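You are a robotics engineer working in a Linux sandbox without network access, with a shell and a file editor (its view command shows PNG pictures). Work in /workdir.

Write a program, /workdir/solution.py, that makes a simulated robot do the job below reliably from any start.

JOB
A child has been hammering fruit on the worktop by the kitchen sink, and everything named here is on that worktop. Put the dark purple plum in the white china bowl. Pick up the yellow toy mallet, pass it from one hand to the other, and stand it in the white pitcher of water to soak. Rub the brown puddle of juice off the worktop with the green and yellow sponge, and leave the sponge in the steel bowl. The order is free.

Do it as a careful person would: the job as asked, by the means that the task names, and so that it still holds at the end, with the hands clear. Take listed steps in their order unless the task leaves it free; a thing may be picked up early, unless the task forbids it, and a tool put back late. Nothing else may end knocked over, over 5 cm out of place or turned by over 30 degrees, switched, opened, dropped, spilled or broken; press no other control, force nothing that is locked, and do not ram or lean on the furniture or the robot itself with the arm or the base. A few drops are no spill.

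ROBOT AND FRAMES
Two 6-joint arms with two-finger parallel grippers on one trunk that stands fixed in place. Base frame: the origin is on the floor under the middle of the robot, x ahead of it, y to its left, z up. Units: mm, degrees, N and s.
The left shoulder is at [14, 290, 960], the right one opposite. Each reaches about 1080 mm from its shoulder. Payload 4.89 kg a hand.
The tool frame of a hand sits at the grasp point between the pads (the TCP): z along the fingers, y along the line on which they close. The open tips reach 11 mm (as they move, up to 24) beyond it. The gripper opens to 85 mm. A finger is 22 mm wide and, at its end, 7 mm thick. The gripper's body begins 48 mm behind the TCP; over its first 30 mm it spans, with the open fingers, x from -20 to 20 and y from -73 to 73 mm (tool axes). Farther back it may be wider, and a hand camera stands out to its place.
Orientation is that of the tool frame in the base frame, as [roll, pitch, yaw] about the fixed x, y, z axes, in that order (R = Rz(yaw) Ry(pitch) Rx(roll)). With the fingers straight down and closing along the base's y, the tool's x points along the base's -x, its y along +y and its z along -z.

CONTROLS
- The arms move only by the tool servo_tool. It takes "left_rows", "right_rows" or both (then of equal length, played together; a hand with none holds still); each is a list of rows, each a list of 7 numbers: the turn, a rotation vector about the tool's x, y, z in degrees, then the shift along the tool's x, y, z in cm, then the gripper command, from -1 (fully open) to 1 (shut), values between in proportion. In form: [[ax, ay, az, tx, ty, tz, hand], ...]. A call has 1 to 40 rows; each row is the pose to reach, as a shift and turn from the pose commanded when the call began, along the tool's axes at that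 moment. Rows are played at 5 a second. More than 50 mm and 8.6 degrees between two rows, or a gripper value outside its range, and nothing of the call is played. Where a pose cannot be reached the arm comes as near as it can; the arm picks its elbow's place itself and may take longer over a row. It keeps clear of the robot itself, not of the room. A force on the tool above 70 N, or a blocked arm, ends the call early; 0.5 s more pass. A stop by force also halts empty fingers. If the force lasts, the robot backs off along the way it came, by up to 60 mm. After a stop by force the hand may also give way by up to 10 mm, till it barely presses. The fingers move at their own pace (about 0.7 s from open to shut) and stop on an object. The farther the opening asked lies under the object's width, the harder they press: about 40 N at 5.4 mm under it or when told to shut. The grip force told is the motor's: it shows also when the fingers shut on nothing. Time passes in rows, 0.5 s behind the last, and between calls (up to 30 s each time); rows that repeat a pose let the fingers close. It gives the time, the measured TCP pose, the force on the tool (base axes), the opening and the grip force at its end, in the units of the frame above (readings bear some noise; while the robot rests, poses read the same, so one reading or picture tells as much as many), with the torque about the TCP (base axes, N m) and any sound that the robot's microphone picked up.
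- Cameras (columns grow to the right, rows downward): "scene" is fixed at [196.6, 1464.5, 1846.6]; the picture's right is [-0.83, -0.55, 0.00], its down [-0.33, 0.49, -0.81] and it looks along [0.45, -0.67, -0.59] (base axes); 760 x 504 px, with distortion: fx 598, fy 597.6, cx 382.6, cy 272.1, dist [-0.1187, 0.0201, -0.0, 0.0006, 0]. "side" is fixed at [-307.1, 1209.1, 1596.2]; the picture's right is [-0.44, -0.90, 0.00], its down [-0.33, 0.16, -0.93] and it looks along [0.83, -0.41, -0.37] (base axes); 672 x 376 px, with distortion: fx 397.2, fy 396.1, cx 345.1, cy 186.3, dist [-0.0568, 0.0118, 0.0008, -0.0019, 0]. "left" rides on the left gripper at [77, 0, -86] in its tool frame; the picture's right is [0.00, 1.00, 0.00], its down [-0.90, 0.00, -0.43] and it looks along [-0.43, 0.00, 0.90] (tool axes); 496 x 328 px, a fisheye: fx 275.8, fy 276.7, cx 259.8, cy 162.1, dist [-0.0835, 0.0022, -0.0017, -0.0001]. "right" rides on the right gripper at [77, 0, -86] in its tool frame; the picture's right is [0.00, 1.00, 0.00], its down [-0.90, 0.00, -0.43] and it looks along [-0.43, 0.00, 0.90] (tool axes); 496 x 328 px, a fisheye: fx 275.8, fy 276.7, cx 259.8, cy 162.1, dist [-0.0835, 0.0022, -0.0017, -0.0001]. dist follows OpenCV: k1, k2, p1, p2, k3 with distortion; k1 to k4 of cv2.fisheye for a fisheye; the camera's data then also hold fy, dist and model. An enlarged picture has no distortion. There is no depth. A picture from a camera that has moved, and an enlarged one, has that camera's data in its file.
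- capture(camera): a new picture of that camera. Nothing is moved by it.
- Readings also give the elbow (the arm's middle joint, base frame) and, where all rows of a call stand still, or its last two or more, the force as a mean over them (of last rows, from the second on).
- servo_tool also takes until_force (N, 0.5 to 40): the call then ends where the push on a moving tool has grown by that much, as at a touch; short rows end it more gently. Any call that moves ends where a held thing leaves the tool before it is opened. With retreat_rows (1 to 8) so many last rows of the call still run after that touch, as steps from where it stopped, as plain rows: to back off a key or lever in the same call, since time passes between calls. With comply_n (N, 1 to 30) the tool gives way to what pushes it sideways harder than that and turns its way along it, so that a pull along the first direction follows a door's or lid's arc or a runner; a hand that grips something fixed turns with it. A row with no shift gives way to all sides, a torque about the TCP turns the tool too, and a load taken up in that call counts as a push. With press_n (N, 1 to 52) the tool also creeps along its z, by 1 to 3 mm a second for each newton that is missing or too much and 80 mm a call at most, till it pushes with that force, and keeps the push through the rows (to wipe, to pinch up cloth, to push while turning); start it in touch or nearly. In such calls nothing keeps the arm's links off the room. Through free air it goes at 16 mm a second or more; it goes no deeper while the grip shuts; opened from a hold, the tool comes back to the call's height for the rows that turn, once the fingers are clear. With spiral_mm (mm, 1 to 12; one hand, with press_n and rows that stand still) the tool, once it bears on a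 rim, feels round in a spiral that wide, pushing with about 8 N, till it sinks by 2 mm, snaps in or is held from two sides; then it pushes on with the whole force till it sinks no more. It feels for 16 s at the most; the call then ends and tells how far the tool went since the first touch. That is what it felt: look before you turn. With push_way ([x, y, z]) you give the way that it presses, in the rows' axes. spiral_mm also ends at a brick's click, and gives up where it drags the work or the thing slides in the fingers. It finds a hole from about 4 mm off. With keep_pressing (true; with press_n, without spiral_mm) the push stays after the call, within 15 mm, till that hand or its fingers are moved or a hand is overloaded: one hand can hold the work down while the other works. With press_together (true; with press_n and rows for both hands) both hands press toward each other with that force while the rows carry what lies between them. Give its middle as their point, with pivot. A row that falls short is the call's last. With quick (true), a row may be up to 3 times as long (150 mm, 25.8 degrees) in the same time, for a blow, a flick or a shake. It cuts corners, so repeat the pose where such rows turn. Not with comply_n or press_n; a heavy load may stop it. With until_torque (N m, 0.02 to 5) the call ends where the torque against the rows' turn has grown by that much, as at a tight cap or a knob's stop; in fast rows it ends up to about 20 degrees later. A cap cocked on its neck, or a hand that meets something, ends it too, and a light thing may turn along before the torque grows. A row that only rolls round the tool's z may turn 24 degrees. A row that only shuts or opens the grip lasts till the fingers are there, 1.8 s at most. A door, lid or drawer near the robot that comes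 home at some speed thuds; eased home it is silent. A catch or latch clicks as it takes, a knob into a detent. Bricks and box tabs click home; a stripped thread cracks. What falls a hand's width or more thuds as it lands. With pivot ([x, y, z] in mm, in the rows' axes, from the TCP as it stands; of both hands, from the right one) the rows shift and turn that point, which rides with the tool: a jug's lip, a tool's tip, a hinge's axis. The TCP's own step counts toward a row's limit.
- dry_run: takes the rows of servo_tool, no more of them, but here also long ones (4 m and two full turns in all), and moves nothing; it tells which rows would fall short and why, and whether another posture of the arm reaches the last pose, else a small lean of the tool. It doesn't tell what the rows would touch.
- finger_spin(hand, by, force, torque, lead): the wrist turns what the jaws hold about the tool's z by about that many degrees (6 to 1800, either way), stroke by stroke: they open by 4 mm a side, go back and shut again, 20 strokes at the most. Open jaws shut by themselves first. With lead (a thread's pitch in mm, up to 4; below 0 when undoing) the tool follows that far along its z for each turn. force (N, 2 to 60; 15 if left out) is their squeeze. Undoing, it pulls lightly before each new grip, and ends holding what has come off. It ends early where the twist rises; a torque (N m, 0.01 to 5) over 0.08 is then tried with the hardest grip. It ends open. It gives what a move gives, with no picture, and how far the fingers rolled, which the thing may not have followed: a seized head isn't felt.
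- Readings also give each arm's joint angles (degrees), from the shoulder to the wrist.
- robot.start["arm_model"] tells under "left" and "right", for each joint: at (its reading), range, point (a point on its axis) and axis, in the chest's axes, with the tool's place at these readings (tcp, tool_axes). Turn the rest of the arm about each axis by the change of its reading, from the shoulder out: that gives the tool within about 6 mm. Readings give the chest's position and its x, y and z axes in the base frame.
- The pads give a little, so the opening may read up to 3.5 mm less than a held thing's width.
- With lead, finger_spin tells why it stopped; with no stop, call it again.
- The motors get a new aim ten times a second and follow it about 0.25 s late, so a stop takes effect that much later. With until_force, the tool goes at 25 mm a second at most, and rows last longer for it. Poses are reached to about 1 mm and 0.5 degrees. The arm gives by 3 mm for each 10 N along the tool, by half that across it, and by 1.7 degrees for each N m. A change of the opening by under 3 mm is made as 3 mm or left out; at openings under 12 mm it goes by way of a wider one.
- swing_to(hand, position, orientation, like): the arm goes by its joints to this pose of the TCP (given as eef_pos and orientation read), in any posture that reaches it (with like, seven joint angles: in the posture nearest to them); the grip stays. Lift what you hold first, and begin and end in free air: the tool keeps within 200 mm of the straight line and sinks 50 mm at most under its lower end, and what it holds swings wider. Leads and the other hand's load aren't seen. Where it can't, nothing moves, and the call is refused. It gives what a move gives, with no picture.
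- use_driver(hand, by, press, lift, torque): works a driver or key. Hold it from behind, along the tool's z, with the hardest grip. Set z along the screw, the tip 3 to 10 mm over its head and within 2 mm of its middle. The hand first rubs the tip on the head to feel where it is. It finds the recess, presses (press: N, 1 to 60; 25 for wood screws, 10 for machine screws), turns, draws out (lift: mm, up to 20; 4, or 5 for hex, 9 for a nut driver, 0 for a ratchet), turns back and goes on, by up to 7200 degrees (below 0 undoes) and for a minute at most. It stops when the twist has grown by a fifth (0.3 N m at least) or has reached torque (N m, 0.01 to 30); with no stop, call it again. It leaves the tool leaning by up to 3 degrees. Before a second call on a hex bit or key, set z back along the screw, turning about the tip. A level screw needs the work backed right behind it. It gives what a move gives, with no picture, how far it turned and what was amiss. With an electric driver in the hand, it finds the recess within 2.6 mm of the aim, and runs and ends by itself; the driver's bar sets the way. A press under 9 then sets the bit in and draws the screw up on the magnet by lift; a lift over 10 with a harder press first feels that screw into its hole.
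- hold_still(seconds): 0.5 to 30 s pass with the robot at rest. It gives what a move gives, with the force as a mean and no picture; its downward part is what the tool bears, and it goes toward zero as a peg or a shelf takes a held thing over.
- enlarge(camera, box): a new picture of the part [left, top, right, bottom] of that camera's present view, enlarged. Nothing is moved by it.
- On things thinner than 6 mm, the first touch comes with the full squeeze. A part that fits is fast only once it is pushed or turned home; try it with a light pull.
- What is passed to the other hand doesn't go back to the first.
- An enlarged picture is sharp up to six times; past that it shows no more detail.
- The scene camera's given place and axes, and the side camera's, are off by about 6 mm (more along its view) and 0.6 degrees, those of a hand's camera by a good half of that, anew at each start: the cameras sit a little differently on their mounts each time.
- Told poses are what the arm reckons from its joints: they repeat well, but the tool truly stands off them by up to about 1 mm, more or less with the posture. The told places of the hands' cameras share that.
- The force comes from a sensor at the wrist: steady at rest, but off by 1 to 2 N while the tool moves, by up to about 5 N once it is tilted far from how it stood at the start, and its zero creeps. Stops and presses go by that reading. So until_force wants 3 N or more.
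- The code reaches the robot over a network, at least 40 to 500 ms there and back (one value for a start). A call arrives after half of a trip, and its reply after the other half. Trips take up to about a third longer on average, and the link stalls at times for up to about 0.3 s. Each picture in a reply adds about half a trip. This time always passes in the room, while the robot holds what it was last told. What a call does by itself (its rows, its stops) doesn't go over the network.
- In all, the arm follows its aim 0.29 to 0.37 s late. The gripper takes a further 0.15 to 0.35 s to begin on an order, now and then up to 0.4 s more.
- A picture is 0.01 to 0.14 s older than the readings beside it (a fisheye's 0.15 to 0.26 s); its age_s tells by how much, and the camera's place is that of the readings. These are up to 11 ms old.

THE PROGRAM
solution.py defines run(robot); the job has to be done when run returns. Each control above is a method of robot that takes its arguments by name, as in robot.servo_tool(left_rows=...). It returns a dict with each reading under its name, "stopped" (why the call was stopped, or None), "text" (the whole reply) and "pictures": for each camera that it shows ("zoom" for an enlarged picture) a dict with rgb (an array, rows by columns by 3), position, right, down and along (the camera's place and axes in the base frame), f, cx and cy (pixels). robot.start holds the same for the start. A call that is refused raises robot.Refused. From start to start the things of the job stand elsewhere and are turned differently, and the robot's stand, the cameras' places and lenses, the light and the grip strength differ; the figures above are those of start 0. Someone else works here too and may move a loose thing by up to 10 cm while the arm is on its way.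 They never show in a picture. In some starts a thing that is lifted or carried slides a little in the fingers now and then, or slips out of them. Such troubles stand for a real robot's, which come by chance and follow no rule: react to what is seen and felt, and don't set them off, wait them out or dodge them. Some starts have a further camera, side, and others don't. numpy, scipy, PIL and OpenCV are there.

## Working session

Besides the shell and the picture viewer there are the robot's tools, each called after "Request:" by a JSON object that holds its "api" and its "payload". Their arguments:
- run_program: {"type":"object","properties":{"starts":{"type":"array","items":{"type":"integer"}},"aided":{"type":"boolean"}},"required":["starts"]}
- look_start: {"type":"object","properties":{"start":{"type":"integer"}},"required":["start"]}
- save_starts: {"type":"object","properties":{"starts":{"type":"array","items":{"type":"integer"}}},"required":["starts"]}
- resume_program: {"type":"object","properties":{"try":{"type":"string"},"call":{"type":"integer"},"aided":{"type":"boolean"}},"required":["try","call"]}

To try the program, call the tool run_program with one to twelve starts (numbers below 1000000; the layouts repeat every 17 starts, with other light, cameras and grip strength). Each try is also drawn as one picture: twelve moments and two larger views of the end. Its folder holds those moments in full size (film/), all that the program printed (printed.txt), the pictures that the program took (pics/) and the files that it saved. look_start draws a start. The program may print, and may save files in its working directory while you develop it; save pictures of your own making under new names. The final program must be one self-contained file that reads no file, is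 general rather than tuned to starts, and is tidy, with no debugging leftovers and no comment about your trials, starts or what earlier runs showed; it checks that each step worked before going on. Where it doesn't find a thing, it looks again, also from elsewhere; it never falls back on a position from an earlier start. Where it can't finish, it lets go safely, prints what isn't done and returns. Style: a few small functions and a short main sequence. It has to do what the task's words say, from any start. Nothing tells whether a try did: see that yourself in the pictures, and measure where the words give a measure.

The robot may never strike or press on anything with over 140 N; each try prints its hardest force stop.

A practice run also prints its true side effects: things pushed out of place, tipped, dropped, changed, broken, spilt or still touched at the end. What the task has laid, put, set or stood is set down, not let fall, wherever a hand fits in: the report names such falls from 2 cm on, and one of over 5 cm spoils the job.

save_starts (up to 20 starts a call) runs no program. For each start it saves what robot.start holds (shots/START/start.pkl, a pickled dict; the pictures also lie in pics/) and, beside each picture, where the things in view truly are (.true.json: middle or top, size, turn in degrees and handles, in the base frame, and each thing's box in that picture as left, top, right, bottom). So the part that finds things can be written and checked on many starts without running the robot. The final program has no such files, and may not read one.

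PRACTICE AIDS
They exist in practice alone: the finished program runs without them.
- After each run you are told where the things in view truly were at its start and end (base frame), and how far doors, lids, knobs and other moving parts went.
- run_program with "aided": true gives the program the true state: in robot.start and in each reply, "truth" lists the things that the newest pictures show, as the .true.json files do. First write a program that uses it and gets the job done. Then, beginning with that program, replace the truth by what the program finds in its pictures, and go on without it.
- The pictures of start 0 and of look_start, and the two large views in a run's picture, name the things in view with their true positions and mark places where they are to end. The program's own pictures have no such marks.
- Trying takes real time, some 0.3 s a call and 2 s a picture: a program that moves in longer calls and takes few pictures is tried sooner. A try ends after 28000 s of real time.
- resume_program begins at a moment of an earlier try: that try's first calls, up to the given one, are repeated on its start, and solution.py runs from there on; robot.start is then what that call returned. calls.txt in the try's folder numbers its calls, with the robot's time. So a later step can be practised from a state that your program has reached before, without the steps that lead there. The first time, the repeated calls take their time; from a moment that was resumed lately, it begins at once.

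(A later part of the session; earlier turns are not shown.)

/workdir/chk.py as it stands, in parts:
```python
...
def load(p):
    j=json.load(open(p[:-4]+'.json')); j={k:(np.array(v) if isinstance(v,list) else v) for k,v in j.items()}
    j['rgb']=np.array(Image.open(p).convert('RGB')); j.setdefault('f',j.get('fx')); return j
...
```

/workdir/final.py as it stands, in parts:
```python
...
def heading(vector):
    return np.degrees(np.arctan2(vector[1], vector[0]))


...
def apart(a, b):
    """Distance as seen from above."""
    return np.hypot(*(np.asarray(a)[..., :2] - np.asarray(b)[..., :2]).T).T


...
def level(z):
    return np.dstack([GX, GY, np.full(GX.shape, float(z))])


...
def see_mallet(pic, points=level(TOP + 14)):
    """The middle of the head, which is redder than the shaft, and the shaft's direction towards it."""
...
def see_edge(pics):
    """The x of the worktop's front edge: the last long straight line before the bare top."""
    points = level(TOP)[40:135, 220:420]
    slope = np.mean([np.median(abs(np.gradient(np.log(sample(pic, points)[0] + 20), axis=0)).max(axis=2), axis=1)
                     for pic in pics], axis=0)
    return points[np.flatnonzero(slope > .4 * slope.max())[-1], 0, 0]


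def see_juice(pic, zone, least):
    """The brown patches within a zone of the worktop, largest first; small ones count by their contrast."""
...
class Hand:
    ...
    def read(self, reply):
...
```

Request:
{"api": "run_program", "payload": {"starts": [124,109,113,117,118,102,103,115,110,105,114,108]}}

```text
start 124: the program ran to its end; ended at 272 s after 131 calls; force stops 0; side effects: none; picture: runs/033_start124/film.png
truly, at the start (base frame, mm): plum middle [598.0, 283.0, 840.0], turned 108.0 degrees; sugar bowl middle [691.0, 143.0, 863.0], turned 65.0 degrees; toy mallet middle [646.0, -297.0, 832.0], turned 22.0 degrees; white pitcher middle [906.0, -78.0, 905.0], turned -121.0 degrees; appliance stand middle [870.0, 1085.0, 1087.0], turned -90.0 degrees; sponge middle [945.0, -243.0, 836.0]; steel bowl middle [981.0, 144.0, 856.0], turned 77.0 degrees
truly, at the end (base frame, mm): plum middle [688.0, 142.0, 844.0], turned 87.0 degrees; sugar bowl middle [691.0, 143.0, 863.0], turned 65.0 degrees; toy mallet middle [835.0, -60.0, 1020.0], turned 150.0 degrees; white pitcher middle [907.0, -78.0, 905.0], turned -121.0 degrees; appliance stand middle [870.0, 1085.0, 1087.0], turned -90.0 degrees; sponge middle [987.0, 140.0, 859.0]; steel bowl middle [981.0, 144.0, 856.0], turned 77.0 degrees
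truly, parts that move: dishwasher program dial turns from 0 (shut) to 240 (open) degrees: 0 at the start, 0 to 0 on the way, 0 at the end; sink cupboard right door turns from 0 (shut) to 100 (open) degrees: 0 at the start, 0 to 0 on the way, 0 at the end; hob left ring key slides from 0 (shut) to 2 (open) mm: -0 at the start, -0 to -0 on the way, -0 at the end; hob left minus key slides from 0 (shut) to 2 (open) mm: -0 at the start, -0 to -0 on the way, -0 at the end; hob left plus key slides from 0 (shut) to 2 (open) mm: -0 at the start, -0 to -0 on the way, -0 at the end; dishwasher door turns from 0 (shut) to 88 (open) degrees: -0 at the start, -0 to -0 on the way, -0 at the end; tap lever turns from 0 (shut) to 40 (open) degrees: 0 at the start, 0 to 0 on the way, 0 at the end; tap spout turns from 0 (shut) to 60 (open) degrees: 0 at the start, 0 to 0 on the way, 0 at the end

start 109: the program ran to its end; ended at 316 s after 134 calls; force stops 0; side effects: none; picture: runs/033_start109/film.png
truly, at the start (base frame, mm): plum middle [518.0, 482.0, 840.0], turned -35.0 degrees; sugar bowl middle [649.0, 244.0, 863.0], turned 159.0 degrees; toy mallet middle [596.0, -102.0, 832.0], turned -98.0 degrees; white pitcher middle [842.0, 9.0, 905.0], turned -25.0 degrees; appliance stand middle [820.0, 1185.0, 1087.0], turned -90.0 degrees; sponge middle [914.0, -162.0, 836.0]; steel bowl middle [890.0, 230.0, 856.0], turned -90.0 degrees
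truly, at the end (base frame, mm): plum middle [648.0, 246.0, 844.0], turned -53.0 degrees; sugar bowl middle [649.0, 244.0, 863.0], turned 159.0 degrees; toy mallet middle [802.0, 34.0, 1020.0], turned 86.0 degrees; white pitcher middle [842.0, 9.0, 905.0], turned -25.0 degrees; appliance stand middle [820.0, 1185.0, 1087.0], turned -90.0 degrees; sponge middle [889.0, 229.0, 858.0]; steel bowl middle [890.0, 230.0, 856.0], turned -90.0 degrees
truly, parts that move: dishwasher program dial turns from 0 (shut) to 240 (open) degrees: 0 at the start, 0 to 0 on the way, 0 at the end; tap spout turns from 0 (shut) to 60 (open) degrees: 0 at the start, 0 to 0 on the way, 0 at the end; sink cupboard right door turns from 0 (shut) to 100 (open) degrees: 0 at the start, 0 to 0 on the way, 0 at the end; hob left ring key slides from 0 (shut) to 2 (open) mm: -0 at the start, -0 to -0 on the way, -0 at the end; hob left minus key slides from 0 (shut) to 2 (open) mm: -0 at the start, -0 to -0 on the way, -0 at the end; hob left plus key slides from 0 (shut) to 2 (open) mm: -0 at the start, -0 to -0 on the way, -0 at the end; dishwasher door turns from 0 (shut) to 88 (open) degrees: -0 at the start, -0 to -0 on the way, -0 at the end; tap lever turns from 0 (shut) to 40 (open) degrees: 0 at the start, 0 to 0 on the way, 0 at the end

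start 113: the program ran to its end; ended at 358 s after 155 calls; force stops 0; side effects: none; picture: runs/033_start113/film.png
truly, at the start (base frame, mm): plum middle [503.0, 303.0, 840.0], turned 74.0 degrees; sugar bowl middle [680.0, 150.0, 863.0], turned -102.0 degrees; toy mallet middle [549.0, -181.0, 832.0], turned -27.0 degrees; white pitcher middle [889.0, -33.0, 905.0], turned -54.0 degrees; appliance stand middle [820.0, 1135.0, 1087.0], turned -90.0 degrees; sponge middle [866.0, -197.0, 836.0]; steel bowl middle [928.0, 201.0, 856.0], turned 89.0 degrees
truly, at the end (base frame, mm): plum middle [693.0, 150.0, 844.0], turned 71.0 degrees; sugar bowl middle [680.0, 150.0, 863.0], turned -102.0 degrees; toy mallet middle [836.0, -27.0, 1019.0], turned 103.0 degrees; white pitcher middle [889.0, -33.0, 905.0], turned -54.0 degrees; appliance stand middle [820.0, 1135.0, 1087.0], turned -90.0 degrees; sponge middle [931.0, 201.0, 858.0]; steel bowl middle [928.0, 201.0, 856.0], turned 89.0 degrees
truly, parts that move: dishwasher program dial turns from 0 (shut) to 240 (open) degrees: 0 at the start, 0 to 0 on the way, 0 at the end; dishwasher power button slides from 0 (shut) to 2 (open) mm: -0 at the start, -0 to -0 on the way, -0 at the end; sink cupboard right door turns from 0 (shut) to 100 (open) degrees: 0 at the start, 0 to 0 on the way, 0 at the end; hob left ring key slides from 0 (shut) to 2 (open) mm: -0 at the start, -0 to -0 on the way, -0 at the end; hob left minus key slides from 0 (shut) to 2 (open) mm: -0 at the start, -0 to -0 on the way, -0 at the end; hob left plus key slides from 0 (shut) to 2 (open) mm: -0 at the start, -0 to -0 on the way, -0 at the end; dishwasher door turns from 0 (shut) to 88 (open) degrees: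 -0 at the start, -0 to -0 on the way, -0 at the end; tap lever turns from 0 (shut) to 40 (open) degrees: 0 at the start, 0 to 0 on the way, 0 at the end

start 117: the program ran to its end; ended at 266 s after 116 calls; force stops 0; side effects: none; picture: runs/033_start117/film.png
truly, at the start (base frame, mm): plum middle [469.0, 326.0, 840.0], turned -155.0 degrees; sugar bowl middle [630.0, 200.0, 863.0], turned -102.0 degrees; toy mallet middle [499.0, -230.0, 832.0], turned -27.0 degrees; white pitcher middle [856.0, 16.0, 905.0], turned -107.0 degrees; appliance stand middle [770.0, 1185.0, 1087.0], turned -90.0 degrees; sponge middle [877.0, -165.0, 836.0]; steel bowl middle [875.0, 218.0, 856.0], turned -12.0 degrees
truly, at the end (base frame, mm): plum middle [627.0, 198.0, 844.0], turned -173.0 degrees; sugar bowl middle [630.0, 201.0, 863.0], turned -103.0 degrees; toy mallet middle [796.0, 39.0, 1020.0], turned 75.0 degrees; white pitcher middle [856.0, 16.0, 905.0], turned -107.0 degrees; appliance stand middle [770.0, 1185.0, 1087.0], turned -90.0 degrees; sponge middle [877.0, 214.0, 858.0]; steel bowl middle [875.0, 218.0, 856.0], turned -12.0 degrees
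truly, parts that move: dishwasher program dial turns from 0 (shut) to 240 (open) degrees: 0 at the start, 0 to 0 on the way, 0 at the end; hob left ring key slides from 0 (shut) to 2 (open) mm: -0 at the start, -0 to -0 on the way, -0 at the end; hob left minus key slides from 0 (shut) to 2 (open) mm: -0 at the start, -0 to -0 on the way, -0 at the end; hob left plus key slides from 0 (shut) to 2 (open) mm: -0 at the start, -0 to -0 on the way, -0 at the end; dishwasher door turns from 0 (shut) to 88 (open) degrees: -0 at the start, -0 to -0 on the way, -0 at the end; tap lever turns from 0 (shut) to 40 (open) degrees: 0 at the start, 0 to 0 on the way, 0 at the end; tap spout turns from 0 (shut) to 60 (open) degrees: 0 at the start, 0 to 0 on the way, 0 at the end

start 118: the program ran to its end; ended at 284 s after 134 calls; force stops 0; side effects: none; picture: runs/033_start118/film.png
truly, at the start (base frame, mm): plum middle [590.0, 253.0, 840.0], turned 5.0 degrees; sugar bowl middle [730.0, 100.0, 863.0], turned -102.0 degrees; toy mallet middle [602.0, -242.0, 832.0], turned 15.0 degrees; white pitcher middle [880.0, -87.0, 905.0], turned 26.0 degrees; appliance stand middle [870.0, 1085.0, 1087.0], turned -90.0 degrees; sponge middle [907.0, -227.0, 836.0]; steel bowl middle [986.0, 109.0, 856.0], turned 83.0 degrees
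truly, at the end (base frame, mm): plum middle [738.0, 110.0, 844.0], turned -31.0 degrees; sugar bowl middle [730.0, 100.0, 863.0], turned -101.0 degrees; toy mallet middle [848.0, -35.0, 1021.0], turned 75.0 degrees; white pitcher middle [880.0, -87.0, 905.0], turned 26.0 degrees; appliance stand middle [870.0, 1085.0, 1087.0], turned -90.0 degrees; sponge middle [993.0, 108.0, 858.0]; steel bowl middle [986.0, 109.0, 856.0], turned 83.0 degrees
truly, parts that move: dishwasher program dial turns from 0 (shut) to 240 (open) degrees: 0 at the start, 0 to 0 on the way, 0 at the end; sink cupboard right door turns from 0 (shut) to 100 (open) degrees: 0 at the start, 0 to 0 on the way, 0 at the end; hob left ring key slides from 0 (shut) to 2 (open) mm: -0 at the start, -0 to -0 on the way, -0 at the end; hob left minus key slides from 0 (shut) to 2 (open) mm: -0 at the start, -0 to -0 on the way, -0 at the end; hob left plus key slides from 0 (shut) to 2 (open) mm: -0 at the start, -0 to -0 on the way, -0 at the end; dishwasher door turns from 0 (shut) to 88 (open) degrees: -0 at the start, -0 to -0 on the way, -0 at the end; tap lever turns from 0 (shut) to 40 (open) degrees: 0 at the start, 0 to 0 on the way, 0 at the end; tap spout turns from 0 (shut) to 60 (open) degrees: 0 at the start, 0 to 0 on the way, 0 at the end

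start 102: the program ran to its end; ended at 302 s after 137 calls; force stops 0; side effects: none; picture: runs/033_start102/film.png
truly, at the start (base frame, mm): plum middle [555.0, 375.0, 840.0], turned -40.0 degrees; sugar bowl middle [665.0, 170.0, 863.0], turned 96.0 degrees; toy mallet middle [585.0, -138.0, 832.0], turned -117.0 degrees; white pitcher middle [855.0, -20.0, 905.0], turned 107.0 degrees; appliance stand middle [820.0, 1135.0, 1087.0], turned -90.0 degrees; sponge middle [808.0, -215.0, 836.0]; steel bowl middle [941.0, 200.0, 856.0], turned 89.0 degrees
truly, at the end (base frame, mm): plum middle [662.0, 164.0, 844.0], turned -73.0 degrees; sugar bowl middle [665.0, 170.0, 863.0], turned 95.0 degrees; toy mallet middle [794.0, 42.0, 1020.0], turned 84.0 degrees; white pitcher middle [855.0, -21.0, 905.0], turned 107.0 degrees; appliance stand middle [820.0, 1135.0, 1087.0], turned -90.0 degrees; sponge middle [941.0, 194.0, 859.0]; steel bowl middle [941.0, 200.0, 856.0], turned 89.0 degrees
truly, parts that move: tap spout turns from 0 (shut) to 60 (open) degrees: 0 at the start, 0 to 0 on the way, 0 at the end; sink cupboard right door turns from 0 (shut) to 100 (open) degrees: 0 at the start, 0 to 0 on the way, 0 at the end; dishwasher program dial turns from 0 (shut) to 240 (open) degrees: 0 at the start, 0 to 0 on the way, 0 at the end; hob left ring key slides from 0 (shut) to 2 (open) mm: -0 at the start, -0 to -0 on the way, -0 at the end; hob left minus key slides from 0 (shut) to 2 (open) mm: -0 at the start, -0 to -0 on the way, -0 at the end; hob left plus key slides from 0 (shut) to 2 (open) mm: -0 at the start, -0 to -0 on the way, -0 at the end; dishwasher door turns from 0 (shut) to 88 (open) degrees: -0 at the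 start, -0 to -0 on the way, -0 at the end; tap lever turns from 0 (shut) to 40 (open) degrees: 0 at the start, 0 to 0 on the way, 0 at the end

start 103: the program ran to its end; ended at 298 s after 133 calls; force stops 0; side effects: none; picture: runs/033_start103/film.png
truly, at the start (base frame, mm): plum middle [546.0, 145.0, 840.0], turned 101.0 degrees; sugar bowl middle [668.0, 176.0, 863.0], turned -93.0 degrees; toy mallet middle [597.0, -211.0, 832.0], turned -12.0 degrees; white pitcher middle [831.0, -16.0, 905.0], turned -57.0 degrees; appliance stand middle [820.0, 1135.0, 1087.0], turned -90.0 degrees; sponge middle [909.0, -192.0, 836.0]; steel bowl middle [934.0, 198.0, 856.0], turned 172.0 degrees
truly, at the end (base frame, mm): plum middle [669.0, 173.0, 844.0], turned 77.0 degrees; sugar bowl middle [668.0, 176.0, 863.0], turned -94.0 degrees; toy mallet middle [789.0, 8.0, 1021.0], turned 94.0 degrees; white pitcher middle [831.0, -16.0, 905.0], turned -57.0 degrees; appliance stand middle [820.0, 1135.0, 1087.0], turned -90.0 degrees; sponge middle [939.0, 194.0, 858.0]; steel bowl middle [934.0, 198.0, 856.0], turned 172.0 degrees
truly, parts that move: dishwasher program dial turns from 0 (shut) to 240 (open) degrees: 0 at the start, 0 to 0 on the way, 0 at the end; hob left ring key slides from 0 (shut) to 2 (open) mm: -0 at the start, -0 to -0 on the way, -0 at the end; hob left minus key slides from 0 (shut) to 2 (open) mm: -0 at the start, -0 to -0 on the way, -0 at the end; hob left plus key slides from 0 (shut) to 2 (open) mm: -0 at the start, -0 to -0 on the way, -0 at the end; dishwasher door turns from 0 (shut) to 88 (open) degrees: -0 at the start, -0 to -0 on the way, -0 at the end; tap lever turns from 0 (shut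) to 40 (open) degrees: 0 at the start, 0 to 0 on the way, 0 at the end; tap spout turns from 0 (shut) to 60 (open) degrees: 0 at the start, 0 to 0 on the way, 0 at the end; dishwasher power button slides from 0 (shut) to 2 (open) mm: -0 at the start, -0 to -0 on the way, -0 at the end

start 115: the program ran to its end; ended at 259 s after 116 calls; force stops 0; side effects: none; picture: runs/033_start115/film.png
truly, at the start (base frame, mm): plum middle [533.0, 318.0, 840.0], turned 110.0 degrees; sugar bowl middle [680.0, 100.0, 863.0], turned -102.0 degrees; toy mallet middle [594.0, -205.0, 832.0], turned -74.0 degrees; white pitcher middle [887.0, -83.0, 905.0], turned -90.0 degrees; appliance stand middle [820.0, 1085.0, 1087.0], turned -90.0 degrees; sponge middle [912.0, -262.0, 836.0]; steel bowl middle [890.0, 130.0, 856.0], turned -90.0 degrees
truly, at the end (base frame, mm): plum middle [679.0, 101.0, 844.0], turned 86.0 degrees; sugar bowl middle [680.0, 100.0, 863.0], turned -102.0 degrees; toy mallet middle [827.0, -68.0, 1019.0], turned 143.0 degrees; white pitcher middle [887.0, -83.0, 905.0], turned -90.0 degrees; appliance stand middle [820.0, 1085.0, 1087.0], turned -90.0 degrees; sponge middle [889.0, 126.0, 858.0]; steel bowl middle [890.0, 130.0, 856.0], turned -90.0 degrees
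truly, parts that move: sink cupboard right door turns from 0 (shut) to 100 (open) degrees: 0 at the start, 0 to 0 on the way, 0 at the end; dishwasher program dial turns from 0 (shut) to 240 (open) degrees: 0 at the start, 0 to 0 on the way, 0 at the end; hob left ring key slides from 0 (shut) to 2 (open) mm: -0 at the start, -0 to -0 on the way, -0 at the end; hob left minus key slides from 0 (shut) to 2 (open) mm: -0 at the start, -0 to -0 on the way, -0 at the end; hob left plus key slides from 0 (shut) to 2 (open) mm: -0 at the start, -0 to -0 on the way, -0 at the end; dishwasher door turns from 0 (shut) to 88 (open) degrees: -0 at the start, -0 to -0 on the way, -0 at the end; tap lever turns from 0 (shut) to 40 (open) degrees: 0 at the start, 0 to 0 on the way, 0 at the end; tap spout turns from 0 (shut) to 60 (open) degrees: 0 at the start, 0 to 0 on the way, 0 at the end

start 110: the program ran to its end; ended at 246 s after 115 calls; force stops 0; side effects: none; picture: runs/033_start110/film.png
truly, at the start (base frame, mm): plum middle [506.0, 281.0, 840.0], turned 154.0 degrees; sugar bowl middle [675.0, 187.0, 863.0], turned 96.0 degrees; toy mallet middle [556.0, -228.0, 832.0], turned -29.0 degrees; white pitcher middle [734.0, -25.0, 905.0], turned 162.0 degrees; appliance stand middle [820.0, 1135.0, 1087.0], turned -90.0 degrees; sponge middle [845.0, -179.0, 836.0]; steel bowl middle [867.0, 195.0, 856.0], turned 175.0 degrees
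truly, at the end (base frame, mm): plum middle [674.0, 183.0, 844.0], turned 142.0 degrees; sugar bowl middle [675.0, 187.0, 863.0], turned 95.0 degrees; toy mallet middle [659.0, 26.0, 1019.0], turned 144.0 degrees; white pitcher middle [734.0, -25.0, 905.0], turned 162.0 degrees; appliance stand middle [820.0, 1135.0, 1087.0], turned -90.0 degrees; sponge middle [871.0, 194.0, 858.0]; steel bowl middle [867.0, 195.0, 856.0], turned 175.0 degrees
truly, parts that move: dishwasher program dial turns from 0 (shut) to 240 (open) degrees: 0 at the start, 0 to 0 on the way, 0 at the end; dishwasher power button slides from 0 (shut) to 2 (open) mm: -0 at the start, -0 to -0 on the way, -0 at the end; sink cupboard right door turns from 0 (shut) to 100 (open) degrees: 0 at the start, 0 to 0 on the way, 0 at the end; hob left ring key slides from 0 (shut) to 2 (open) mm: -0 at the start, -0 to -0 on the way, -0 at the end; hob left minus key slides from 0 (shut) to 2 (open) mm: -0 at the start, -0 to -0 on the way, -0 at the end; hob left plus key slides from 0 (shut) to 2 (open) mm: -0 at the start, -0 to -0 on the way, -0 at the end; dishwasher door turns from 0 (shut) to 88 (open) degrees: -0 at the start, -0 to -0 on the way, -0 at the end; tap spout turns from 0 (shut) to 60 (open) degrees: 0 at the start, 0 to 0 on the way, 0 at the end

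start 105: the program ran to its end; ended at 274 s after 118 calls; force stops 0; side effects: none; picture: runs/033_start105/film.png
truly, at the start (base frame, mm): plum middle [518.0, 167.0, 840.0], turned -139.0 degrees; sugar bowl middle [698.0, 11.0, 863.0], turned 102.0 degrees; toy mallet middle [609.0, -220.0, 832.0], turned -62.0 degrees; white pitcher middle [891.0, -54.0, 905.0], turned -15.0 degrees; appliance stand middle [820.0, 1085.0, 1087.0], turned -90.0 degrees; sponge middle [931.0, -235.0, 836.0]; steel bowl middle [923.0, 133.0, 856.0], turned 16.0 degrees
truly, at the end (base frame, mm): plum middle [700.0, 13.0, 844.0], turned -175.0 degrees; sugar bowl middle [698.0, 11.0, 863.0], turned 102.0 degrees; toy mallet middle [861.0, -20.0, 1019.0], turned 80.0 degrees; white pitcher middle [892.0, -54.0, 905.0], turned -15.0 degrees; appliance stand middle [820.0, 1085.0, 1087.0], turned -90.0 degrees; sponge middle [928.0, 135.0, 858.0]; steel bowl middle [923.0, 133.0, 856.0], turned 16.0 degrees
truly, parts that move: dishwasher program dial turns from 0 (shut) to 240 (open) degrees: 0 at the start, 0 to 0 on the way, 0 at the end; hob left ring key slides from 0 (shut) to 2 (open) mm: -0 at the start, -0 to -0 on the way, -0 at the end; hob left minus key slides from 0 (shut) to 2 (open) mm: -0 at the start, -0 to -0 on the way, -0 at the end; hob left plus key slides from 0 (shut) to 2 (open) mm: -0 at the start, -0 to -0 on the way, -0 at the end; dishwasher door turns from 0 (shut) to 88 (open) degrees: -0 at the start, -0 to -0 on the way, -0 at the end; tap lever turns from 0 (shut) to 40 (open) degrees: 0 at the start, 0 to 0 on the way, 0 at the end; tap spout turns from 0 (shut) to 60 (open) degrees: 0 at the start, 0 to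 0 on the way, 0 at the end; dishwasher power button slides from 0 (shut) to 2 (open) mm: -0 at the start, -0 to -0 on the way, -0 at the end

start 114: the program ran to its end; ended at 259 s after 117 calls; force stops 0; side effects: none; picture: runs/033_start114/film.png
truly, at the start (base frame, mm): plum middle [558.0, 290.0, 840.0], turned 30.0 degrees; sugar bowl middle [681.0, 197.0, 863.0], turned 158.0 degrees; toy mallet middle [590.0, -177.0, 832.0], turned -56.0 degrees; white pitcher middle [842.0, -12.0, 905.0], turned -99.0 degrees; appliance stand middle [820.0, 1135.0, 1087.0], turned -90.0 degrees; sponge middle [909.0, -177.0, 836.0]; steel bowl middle [890.0, 180.0, 856.0], turned -90.0 degrees
truly, at the end (base frame, mm): plum middle [687.0, 186.0, 844.0], turned 25.0 degrees; sugar bowl middle [680.0, 197.0, 863.0], turned 160.0 degrees; toy mallet middle [784.0, 8.0, 1021.0], turned 86.0 degrees; white pitcher middle [842.0, -12.0, 905.0], turned -99.0 degrees; appliance stand middle [820.0, 1135.0, 1087.0], turned -90.0 degrees; sponge middle [891.0, 175.0, 858.0]; steel bowl middle [890.0, 180.0, 856.0], turned -90.0 degrees
truly, parts that move: dishwasher program dial turns from 0 (shut) to 240 (open) degrees: 0 at the start, 0 to 0 on the way, 0 at the end; sink cupboard right door turns from 0 (shut) to 100 (open) degrees: 0 at the start, 0 to 0 on the way, 0 at the end; hob left ring key slides from 0 (shut) to 2 (open) mm: -0 at the start, -0 to -0 on the way, -0 at the end; hob left minus key slides from 0 (shut) to 2 (open) mm: -0 at the start, -0 to -0 on the way, -0 at the end; hob left plus key slides from 0 (shut) to 2 (open) mm: -0 at the start, -0 to -0 on the way, -0 at the end; dishwasher door turns from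 0 (shut) to 88 (open) degrees: -0 at the start, -0 to -0 on the way, -0 at the end; tap lever turns from 0 (shut) to 40 (open) degrees: 0 at the start, 0 to 0 on the way, 0 at the end; tap spout turns from 0 (shut) to 60 (open) degrees: 0 at the start, 0 to 0 on the way, 0 at the end

start 108: the program ran to its end; ended at 262 s after 130 calls; force stops 0; side effects: none; picture: runs/033_start108/film.png
truly, at the start (base frame, mm): plum middle [647.0, -10.0, 840.0], turned 112.0 degrees; sugar bowl middle [682.0, 123.0, 863.0], turned -95.0 degrees; toy mallet middle [585.0, -219.0, 832.0], turned 78.0 degrees; white pitcher middle [931.0, -75.0, 905.0], turned 88.0 degrees; appliance stand middle [820.0, 1085.0, 1087.0], turned -90.0 degrees; sponge middle [914.0, -213.0, 836.0]; steel bowl middle [890.0, 130.0, 856.0], turned -90.0 degrees
truly, at the end (base frame, mm): plum middle [681.0, 109.0, 844.0], turned 11.0 degrees; sugar bowl middle [682.0, 123.0, 863.0], turned -96.0 degrees; toy mallet middle [872.0, -46.0, 1024.0], turned -69.0 degrees; white pitcher middle [931.0, -75.0, 905.0], turned 88.0 degrees; appliance stand middle [820.0, 1085.0, 1087.0], turned -90.0 degrees; sponge middle [890.0, 125.0, 858.0]; steel bowl middle [890.0, 130.0, 856.0], turned -90.0 degrees
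truly, parts that move: dishwasher power button slides from 0 (shut) to 2 (open) mm: -0 at the start, -0 to -0 on the way, -0 at the end; dishwasher program dial turns from 0 (shut) to 240 (open) degrees: 0 at the start, 0 to 0 on the way, 0 at the end; hob left ring key slides from 0 (shut) to 2 (open) mm: -0 at the start, -0 to -0 on the way, -0 at the end; hob left minus key slides from 0 (shut) to 2 (open) mm: -0 at the start, -0 to -0 on the way, -0 at the end; hob left plus key slides from 0 (shut) to 2 (open) mm: -0 at the start, -0 to -0 on the way, -0 at the end; dishwasher door turns from 0 (shut) to 88 (open) degrees: -0 at the start, -0 to -0 on the way, -0 at the end; tap lever turns from 0 (shut) to 40 (open) degrees: 0 at the start, 0 to 0 on the way, 0 at the end; tap spout turns from 0 (shut) to 60 (open) degrees: 0 at the start, 0 to 0 on the way, 0 at the end
```

```bash
cd /workdir; python3 chk.py 033; cat > chk7.py <<'E'
exec(open('chk.py').read().split('tiles=[]')[0])
for s in sys.argv[2:]:
    d=f'runs/{sys.argv[1]}_start{s}'; out=[]
    for p in sorted(glob.glob(d+'/pics/*.png')):
        n=os.path.basename(p)[:-4]
        if n.startswith('000'): continue
        q=json.load(open(p[:-4]+'.json'))['position']
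        if q[2]>1350:
            if 'left' in n: out.append('LOOK')
            elif out[-1]!='LOOK': out.append(n[:3]+'wipecheck')
        else: out.append(f'{n[:3]}{n[4].upper()}({q[0]:.0f},{q[1]:.0f},{q[2]:.0f})')
    print(s,*out,'\n')
E
python3 chk7.py 033 124 113 102 108
```

```text
runs/033_start102 puddle 14068 left at end [104] printed 
runs/033_start103 puddle 13452 left at end [268] printed 
runs/033_start105 puddle 14192 left at end [] printed 
runs/033_start108 puddle 13652 left at end [] printed 
runs/033_start109 puddle 14320 left at end [232] printed 
runs/033_start110 puddle 13884 left at end [] printed 
runs/033_start113 puddle 14012 left at end [60] printed 
runs/033_start114 puddle 14112 left at end [] printed 
runs/033_start115 puddle 12732 left at end [] printed 
runs/033_start117 puddle 12032 left at end [] printed 
runs/033_start118 puddle 13756 left at end [28] printed 
runs/033_start124 puddle 14000 left at end [492] printed 
124 LOOK 008L(523,281,1137) 010L(521,277,982) 018L(619,168,1136) 020L(618,168,1038) 025L(618,168,1137) LOOK LOOK 037R(585,-150,1136) 039R(588,-153,982) LOOK LOOK LOOK 057R(820,-278,1096) 060R(823,-278,941) 073R(462,-8,1096) 080L(522,-10,1137) 082L(530,-14,982) 098wipecheck 101L(875,167,1097) 103L(885,168,995) 109L(878,170,1095) 110L(878,170,1095) LOOK 119R(573,-156,1136) 121R(575,-158,981) 131L(339,151,1298) 140R(625,-289,1170) 144R(736,-351,1171) 147R(735,-351,1171) 153R(735,-351,1171) LOOK 

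113 LOOK 008L(433,295,1138) 010L(430,307,983) 019L(614,177,1138) 021L(615,180,1038) 026L(614,179,1136) LOOK LOOK 038R(627,-50,1137) 040R(622,-41,981) LOOK LOOK LOOK LOOK 064R(624,-48,1135) 066R(619,-38,982) LOOK LOOK 089R(788,-190,1135) 091R(790,-185,982) 104R(484,42,1135) 110L(483,44,1138) 112L(488,44,982) 127wipecheck 129L(841,224,1118) 132L(854,221,1017) 137L(845,224,1119) 138L(845,224,1119) LOOK 147R(563,-168,1137) 149R(562,-161,981) 158L(337,154,1298) 167R(656,-257,1171) 171R(759,-318,1170) 174R(759,-318,1170) 181R(762,-316,1171) LOOK 

102 LOOK 008L(483,373,1138) 010L(471,367,982) 021L(592,199,1137) 024L(587,197,1038) 029L(587,197,1137) LOOK LOOK 041R(724,-220,1136) 043R(726,-211,982) LOOK LOOK 068R(729,-227,1136) 071R(730,-218,981) 084R(470,40,1136) 089L(470,42,1137) 091L(464,35,983) 108wipecheck 110L(839,219,1121) 113L(853,216,1016) 119L(842,218,1118) 120L(842,218,1118) LOOK 128R(560,-158,1136) 130R(559,-154,981) 140L(338,153,1298) 149R(595,-209,1170) 152R(711,-269,1170) 156R(711,-269,1170) 162R(711,-269,1170) LOOK 

108 LOOK 008L(605,-75,1138) 011L(608,-81,983) 019L(607,158,1137) 021L(611,152,1038) 026L(610,152,1137) LOOK LOOK LOOK 040R(783,-232,1096) 042R(784,-232,942) 055R(415,-2,1096) 061L(474,-3,1137) 063L(475,-8,982) 079wipecheck 082L(800,157,1126) 084L(816,148,1024) 090L(805,152,1125) 091L(805,152,1125) LOOK 100R(427,-185,1137) 102R(428,-182,981) LOOK LOOK 117R(417,-222,1136) 119R(421,-220,982) 129L(339,151,1299) 138R(672,-255,1170) 142R(785,-319,1170) 145R(785,-319,1170) 151R(785,-319,1170) LOOK 
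```

View /workdir/v/a.png

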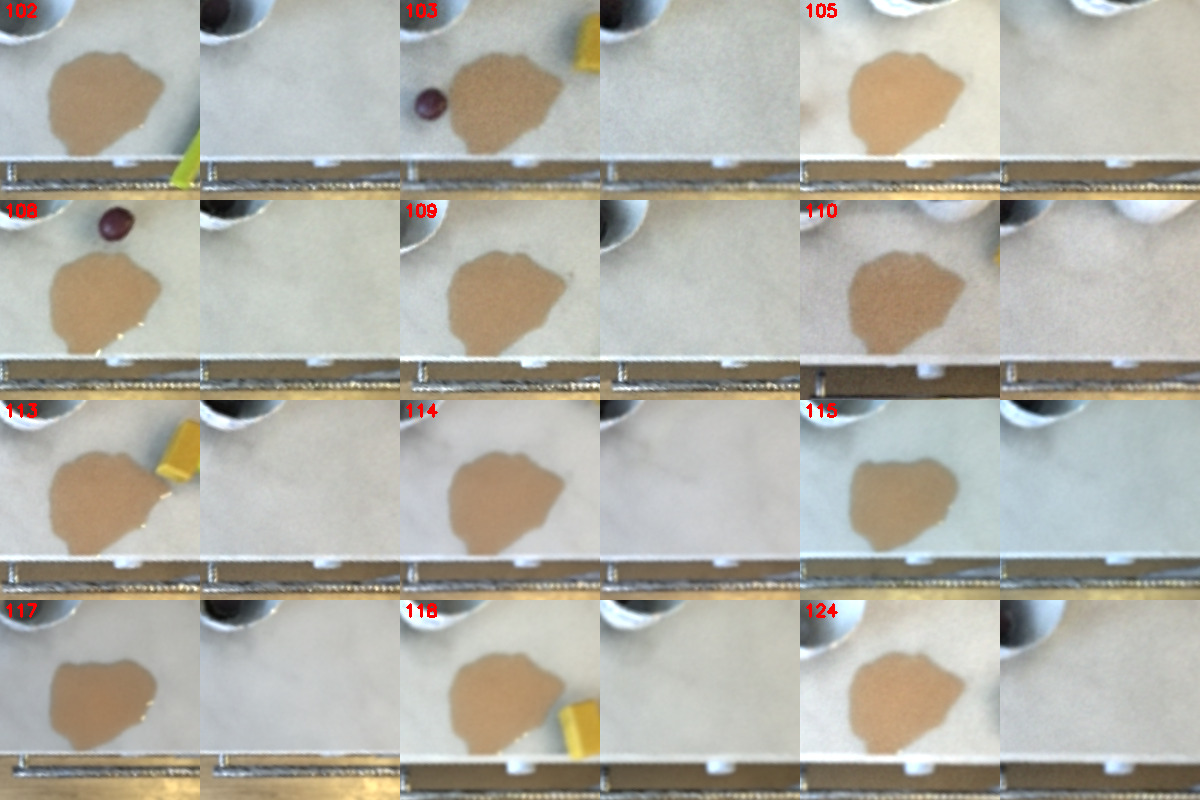

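```bash
cd /workdir && echo 113; sed -n 28,50p runs/033_start113/calls.txt | awk '{printf "%s:%s:%s ",$1,$2,substr($4,1,3)}'; echo; echo 108; sed -n 82,100p runs/033_start108/calls.txt | awk '{printf "%s:%s:%s ",$1,$2,substr($4,1,3)}'; echo
cat > chk8.py <<'E'
exec(open('chk.py').read().split('tiles=[]')[0])
for s,b in ((102,(665,170)),(103,(668,176)),(109,(649,244)),(113,(680,150)),(118,(730,100)),(124,(691,143))):
    l=load(sorted(glob.glob(f'runs/033_start{s}/pics/*_left.png'))[-1]); a=load(sorted(glob.glob(f'runs/033_start{s}/pics/*_left.png'))[1])
    ed=S.see_edge([a]); m=S.see_juice(a,(S.GX>ed)&(S.GX<ed+450)&(abs(S.GY)<350),5000)[0].mean(0); e=l['position']
    def off(p): return min(S.apart(e+(p-e)*(z-e[2])/(820-e[2]),np.array([*b,0])) for z in (850,880,906))
    print(s,'flagged patch, mm from bowl axis:',[round(off(p.mean(0))) for p in S.see_juice(l,(S.GX>ed+6)&(S.apart(S.level(820),m)<130),16)])
for s in (113,108):
    for p in sorted(glob.glob(f'runs/033_start{s}/pics/*_right.png'))[1:]:
        l=load(p)
        if l['position'][2]>1350:
            m=S.see_mallet(l); print(s,os.path.basename(p)[:3],m and (m[0][:2].round().tolist(),round(S.heading(m[1]))),end='; ')
    print()
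E
python3 chk8.py
```

```text
113
28:51.4:ser 29:58.7:ser 30:58.9:cap 31:61.6:ser 32:61.9:cap 33:63.7:ser 34:66.6:ser 35:68.7:ser 36:70.3:ser 37:72.3:ser 38:79.7:ser 39:83.0:ser 40:83.2:cap 41:83.6:cap 42:84.8:cap 43:85.2:cap 44:86.4:cap 45:86.8:cap 46:87.9:cap 47:88.3:cap 48:92.3:ser 49:99.6:ser 50:99.9:cap 
108
82:161.4:ser 83:164.2:ser 84:166.1:ser 85:168.1:ser 86:169.4:ser 87:172.5:ser 88:172.6:cap 89:172.7:cap 90:173.4:cap 91:173.5:cap 92:177.3:ser 93:180.1:ser 94:180.1:cap 95:182.5:ser 96:182.6:cap 97:184.2:ser 98:187.0:ser 99:188.9:ser 100:191.6:ser 
102 flagged patch, mm from bowl axis: [79]
103 flagged patch, mm from bowl axis: [73]
109 flagged patch, mm from bowl axis: [69]
113 flagged patch, mm from bowl axis: [67]
118 flagged patch, mm from bowl axis: [44]
124 flagged patch, mm from bowl axis: [79]
113 004 ([620.0, -60.0], 58); 113 031 ([620.0, -60.0], 58); 113 034 ([620.0, -60.0], 58); 113 052 ([618.0, -58.0], 58); 113 055 ([618.0, -57.0], 58); 113 057 ([618.0, -58.0], 58); 113 059 ([618.0, -58.0], 58); 113 083 ([563.0, -179.0], 90); 113 085 ([563.0, -179.0], 90); 113 127 ([563.0, -179.0], 90); 113 143 ([563.0, -179.0], 90); 113 189 None; 
108 004 ([439.0, -189.0], 164); 108 031 ([439.0, -189.0], 164); 108 033 ([439.0, -189.0], 164); 108 035 ([439.0, -189.0], 164); 108 079 ([439.0, -188.0], 164); 108 096 ([439.0, -188.0], 164); 108 111 ([429.0, -226.0], 165); 108 113 ([429.0, -226.0], 165); 108 159 None; 
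```

```bash
cd /workdir && sed -n 100,108p runs/033_start108/calls.txt | awk '{printf "%s:%s:%s ",$1,$2,substr($4,1,3)}'; cat > solution.py <<'E'
def run(robot):
    s = robot.start
    print(s.get('stopped'), s['right_eef_pos'], s['right_finger_gap'], s['right_gripper_force'], [l for l in s.get('text', '').splitlines() if 'sound' in l or 'heard' in l])
E
```

```text
100:191.6:ser 101:194.7:ser 102:199.9:ser 103:203.4:ser 104:203.5:cap 105:206.1:ser 106:209.8:ser 107:211.9:ser 108:213.8:ser 
```

Request:
{"api": "resume_program", "payload": {"try": "033_start113", "call": 36}}

```text
start 113: the program ran to its end; ended at 70 s after 0 calls; force stops 0; side effects: none; picture: runs/034_start113/film.png
truly, at the start (base frame, mm): plum middle [503.0, 303.0, 840.0], turned 74.0 degrees; sugar bowl middle [680.0, 150.0, 863.0], turned -102.0 degrees; toy mallet middle [549.0, -181.0, 832.0], turned -27.0 degrees; white pitcher middle [889.0, -33.0, 905.0], turned -54.0 degrees; appliance stand middle [820.0, 1135.0, 1087.0], turned -90.0 degrees; sponge middle [866.0, -197.0, 836.0]; steel bowl middle [928.0, 201.0, 856.0], turned 89.0 degrees
truly, at the end (base frame, mm): plum middle [693.0, 150.0, 844.0], turned 71.0 degrees; sugar bowl middle [680.0, 150.0, 863.0], turned -102.0 degrees; toy mallet middle [546.0, -178.0, 832.0], turned -27.0 degrees; white pitcher middle [889.0, -33.0, 905.0], turned -54.0 degrees; appliance stand middle [820.0, 1135.0, 1087.0], turned -90.0 degrees; sponge middle [866.0, -197.0, 836.0]; steel bowl middle [928.0, 201.0, 856.0], turned 89.0 degrees; dishwasher program dial middle [498.0, -45.0, 697.0], turned to 0.0 degrees (shut 0.0, open 240.0); hob left ring key middle [710.0, -400.0, 825.0], slid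 to -0.0 (shut 0.0, open 2.0); hob left minus key middle [710.0, -500.0, 825.0], slid to -0.0 (shut 0.0, open 2.0); hob left plus key middle [710.0, -540.0, 825.0], slid to -0.0 (shut 0.0, open 2.0)
truly, parts that move: dishwasher program dial turns from 0 (shut) to 240 (open) degrees: 0 at the start, 0 to 0 on the way, 0 at the end; sink cupboard right door turns from 0 (shut) to 100 (open) degrees: 0 at the start, 0 to 0 on the way, 0 at the end; hob left ring key slides from 0 (shut) to 2 (open) mm: -0 at the start, -0 to -0 on the way, -0 at the end; hob left minus key slides from 0 (shut) to 2 (open) mm: -0 at the start, -0 to -0 on the way, -0 at the end; hob left plus key slides from 0 (shut) to 2 (open) mm: -0 at the start, -0 to -0 on the way, -0 at the end; dishwasher door turns from 0 (shut) to 88 (open) degrees: -0 at the start, -0 to -0 on the way, -0 at the end
stopped in row 5 (right hand): the held thing left the tool; the commanded pose is now the measured one [563.1, -137.8, 950.0] 14.0 0.1 []
```

```bash
cd /workdir && sed -n 72,89p runs/033_start108/calls.txt | awk '{printf "%s:%s:%s ",$1,$2,substr($4,1,3)}'
```

```text
72:143.3:cap 73:147.6:ser 74:150.5:ser 75:150.6:cap 76:150.7:cap 77:154.6:ser 78:157.3:ser 79:157.3:cap 80:159.7:ser 81:159.8:cap 82:161.4:ser 83:164.2:ser 84:166.1:ser 85:168.1:ser 86:169.4:ser 87:172.5:ser 88:172.6:cap 89:172.7:cap 
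```

Request:
{"api": "resume_program", "payload": {"try": "033_start108", "call": 85}}

```text
start 108: the program ran to its end; ended at 168 s after 0 calls; force stops 0; side effects: none; picture: runs/035_start108/film.png
truly, at the start (base frame, mm): plum middle [647.0, -10.0, 840.0], turned 112.0 degrees; sugar bowl middle [682.0, 123.0, 863.0], turned -95.0 degrees; toy mallet middle [585.0, -219.0, 832.0], turned 78.0 degrees; white pitcher middle [931.0, -75.0, 905.0], turned 88.0 degrees; appliance stand middle [820.0, 1085.0, 1087.0], turned -90.0 degrees; sponge middle [914.0, -213.0, 836.0]; steel bowl middle [890.0, 130.0, 856.0], turned -90.0 degrees
truly, at the end (base frame, mm): plum middle [681.0, 109.0, 844.0], turned 11.0 degrees; sugar bowl middle [682.0, 123.0, 863.0], turned -96.0 degrees; toy mallet middle [575.0, -262.0, 837.0], turned -109.0 degrees; white pitcher middle [931.0, -75.0, 905.0], turned 88.0 degrees; appliance stand middle [820.0, 1085.0, 1087.0], turned -90.0 degrees; sponge middle [890.0, 125.0, 858.0]; steel bowl middle [890.0, 130.0, 856.0], turned -90.0 degrees; hob left ring key middle [710.0, -450.0, 825.0], slid to -0.0 (shut 0.0, open 2.0); dishwasher program dial middle [498.0, -95.0, 697.0], turned to 0.0 degrees (shut 0.0, open 240.0); dishwasher power button middle [507.0, -35.0, 691.0], slid to -0.0 (shut 0.0, open 2.0); hob left minus key middle [710.0, -550.0, 825.0], slid to -0.0 (shut 0.0, open 2.0)
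truly, parts that move: dishwasher power button slides from 0 (shut) to 2 (open) mm: -0 at the start, -0 to -0 on the way, -0 at the end; dishwasher program dial turns from 0 (shut) to 240 (open) degrees: 0 at the start, 0 to 0 on the way, 0 at the end; hob left ring key slides from 0 (shut) to 2 (open) mm: -0 at the start, -0 to -0 on the way, -0 at the end; hob left minus key slides from 0 (shut) to 2 (open) mm: -0 at the start, -0 to -0 on the way, -0 at the end; hob left plus key slides from 0 (shut) to 2 (open) mm: -0 at the start, -0 to -0 on the way, -0 at the end; dishwasher door turns from 0 (shut) to 88 (open) degrees: -0 at the start, -0 to -0 on the way, -0 at the end; tap lever turns from 0 (shut) to 40 (open) degrees: 0 at the start, 0 to 0 on the way, 0 at the end; tap spout turns from 0 (shut) to 60 (open) degrees: 0 at the start, 0 to 0 on the way, 0 at the end
stopped in row 7 (right hand): the held thing left the tool; the commanded pose is now the measured one [554.3, -217.6, 1036.9] 14.5 0.1 ['heard: thud']
```

```bash
cd /workdir && cp v6_final.py solution.py && cmp solution.py runs/033_start108/solution.py && echo restored
```

```text
restored
```

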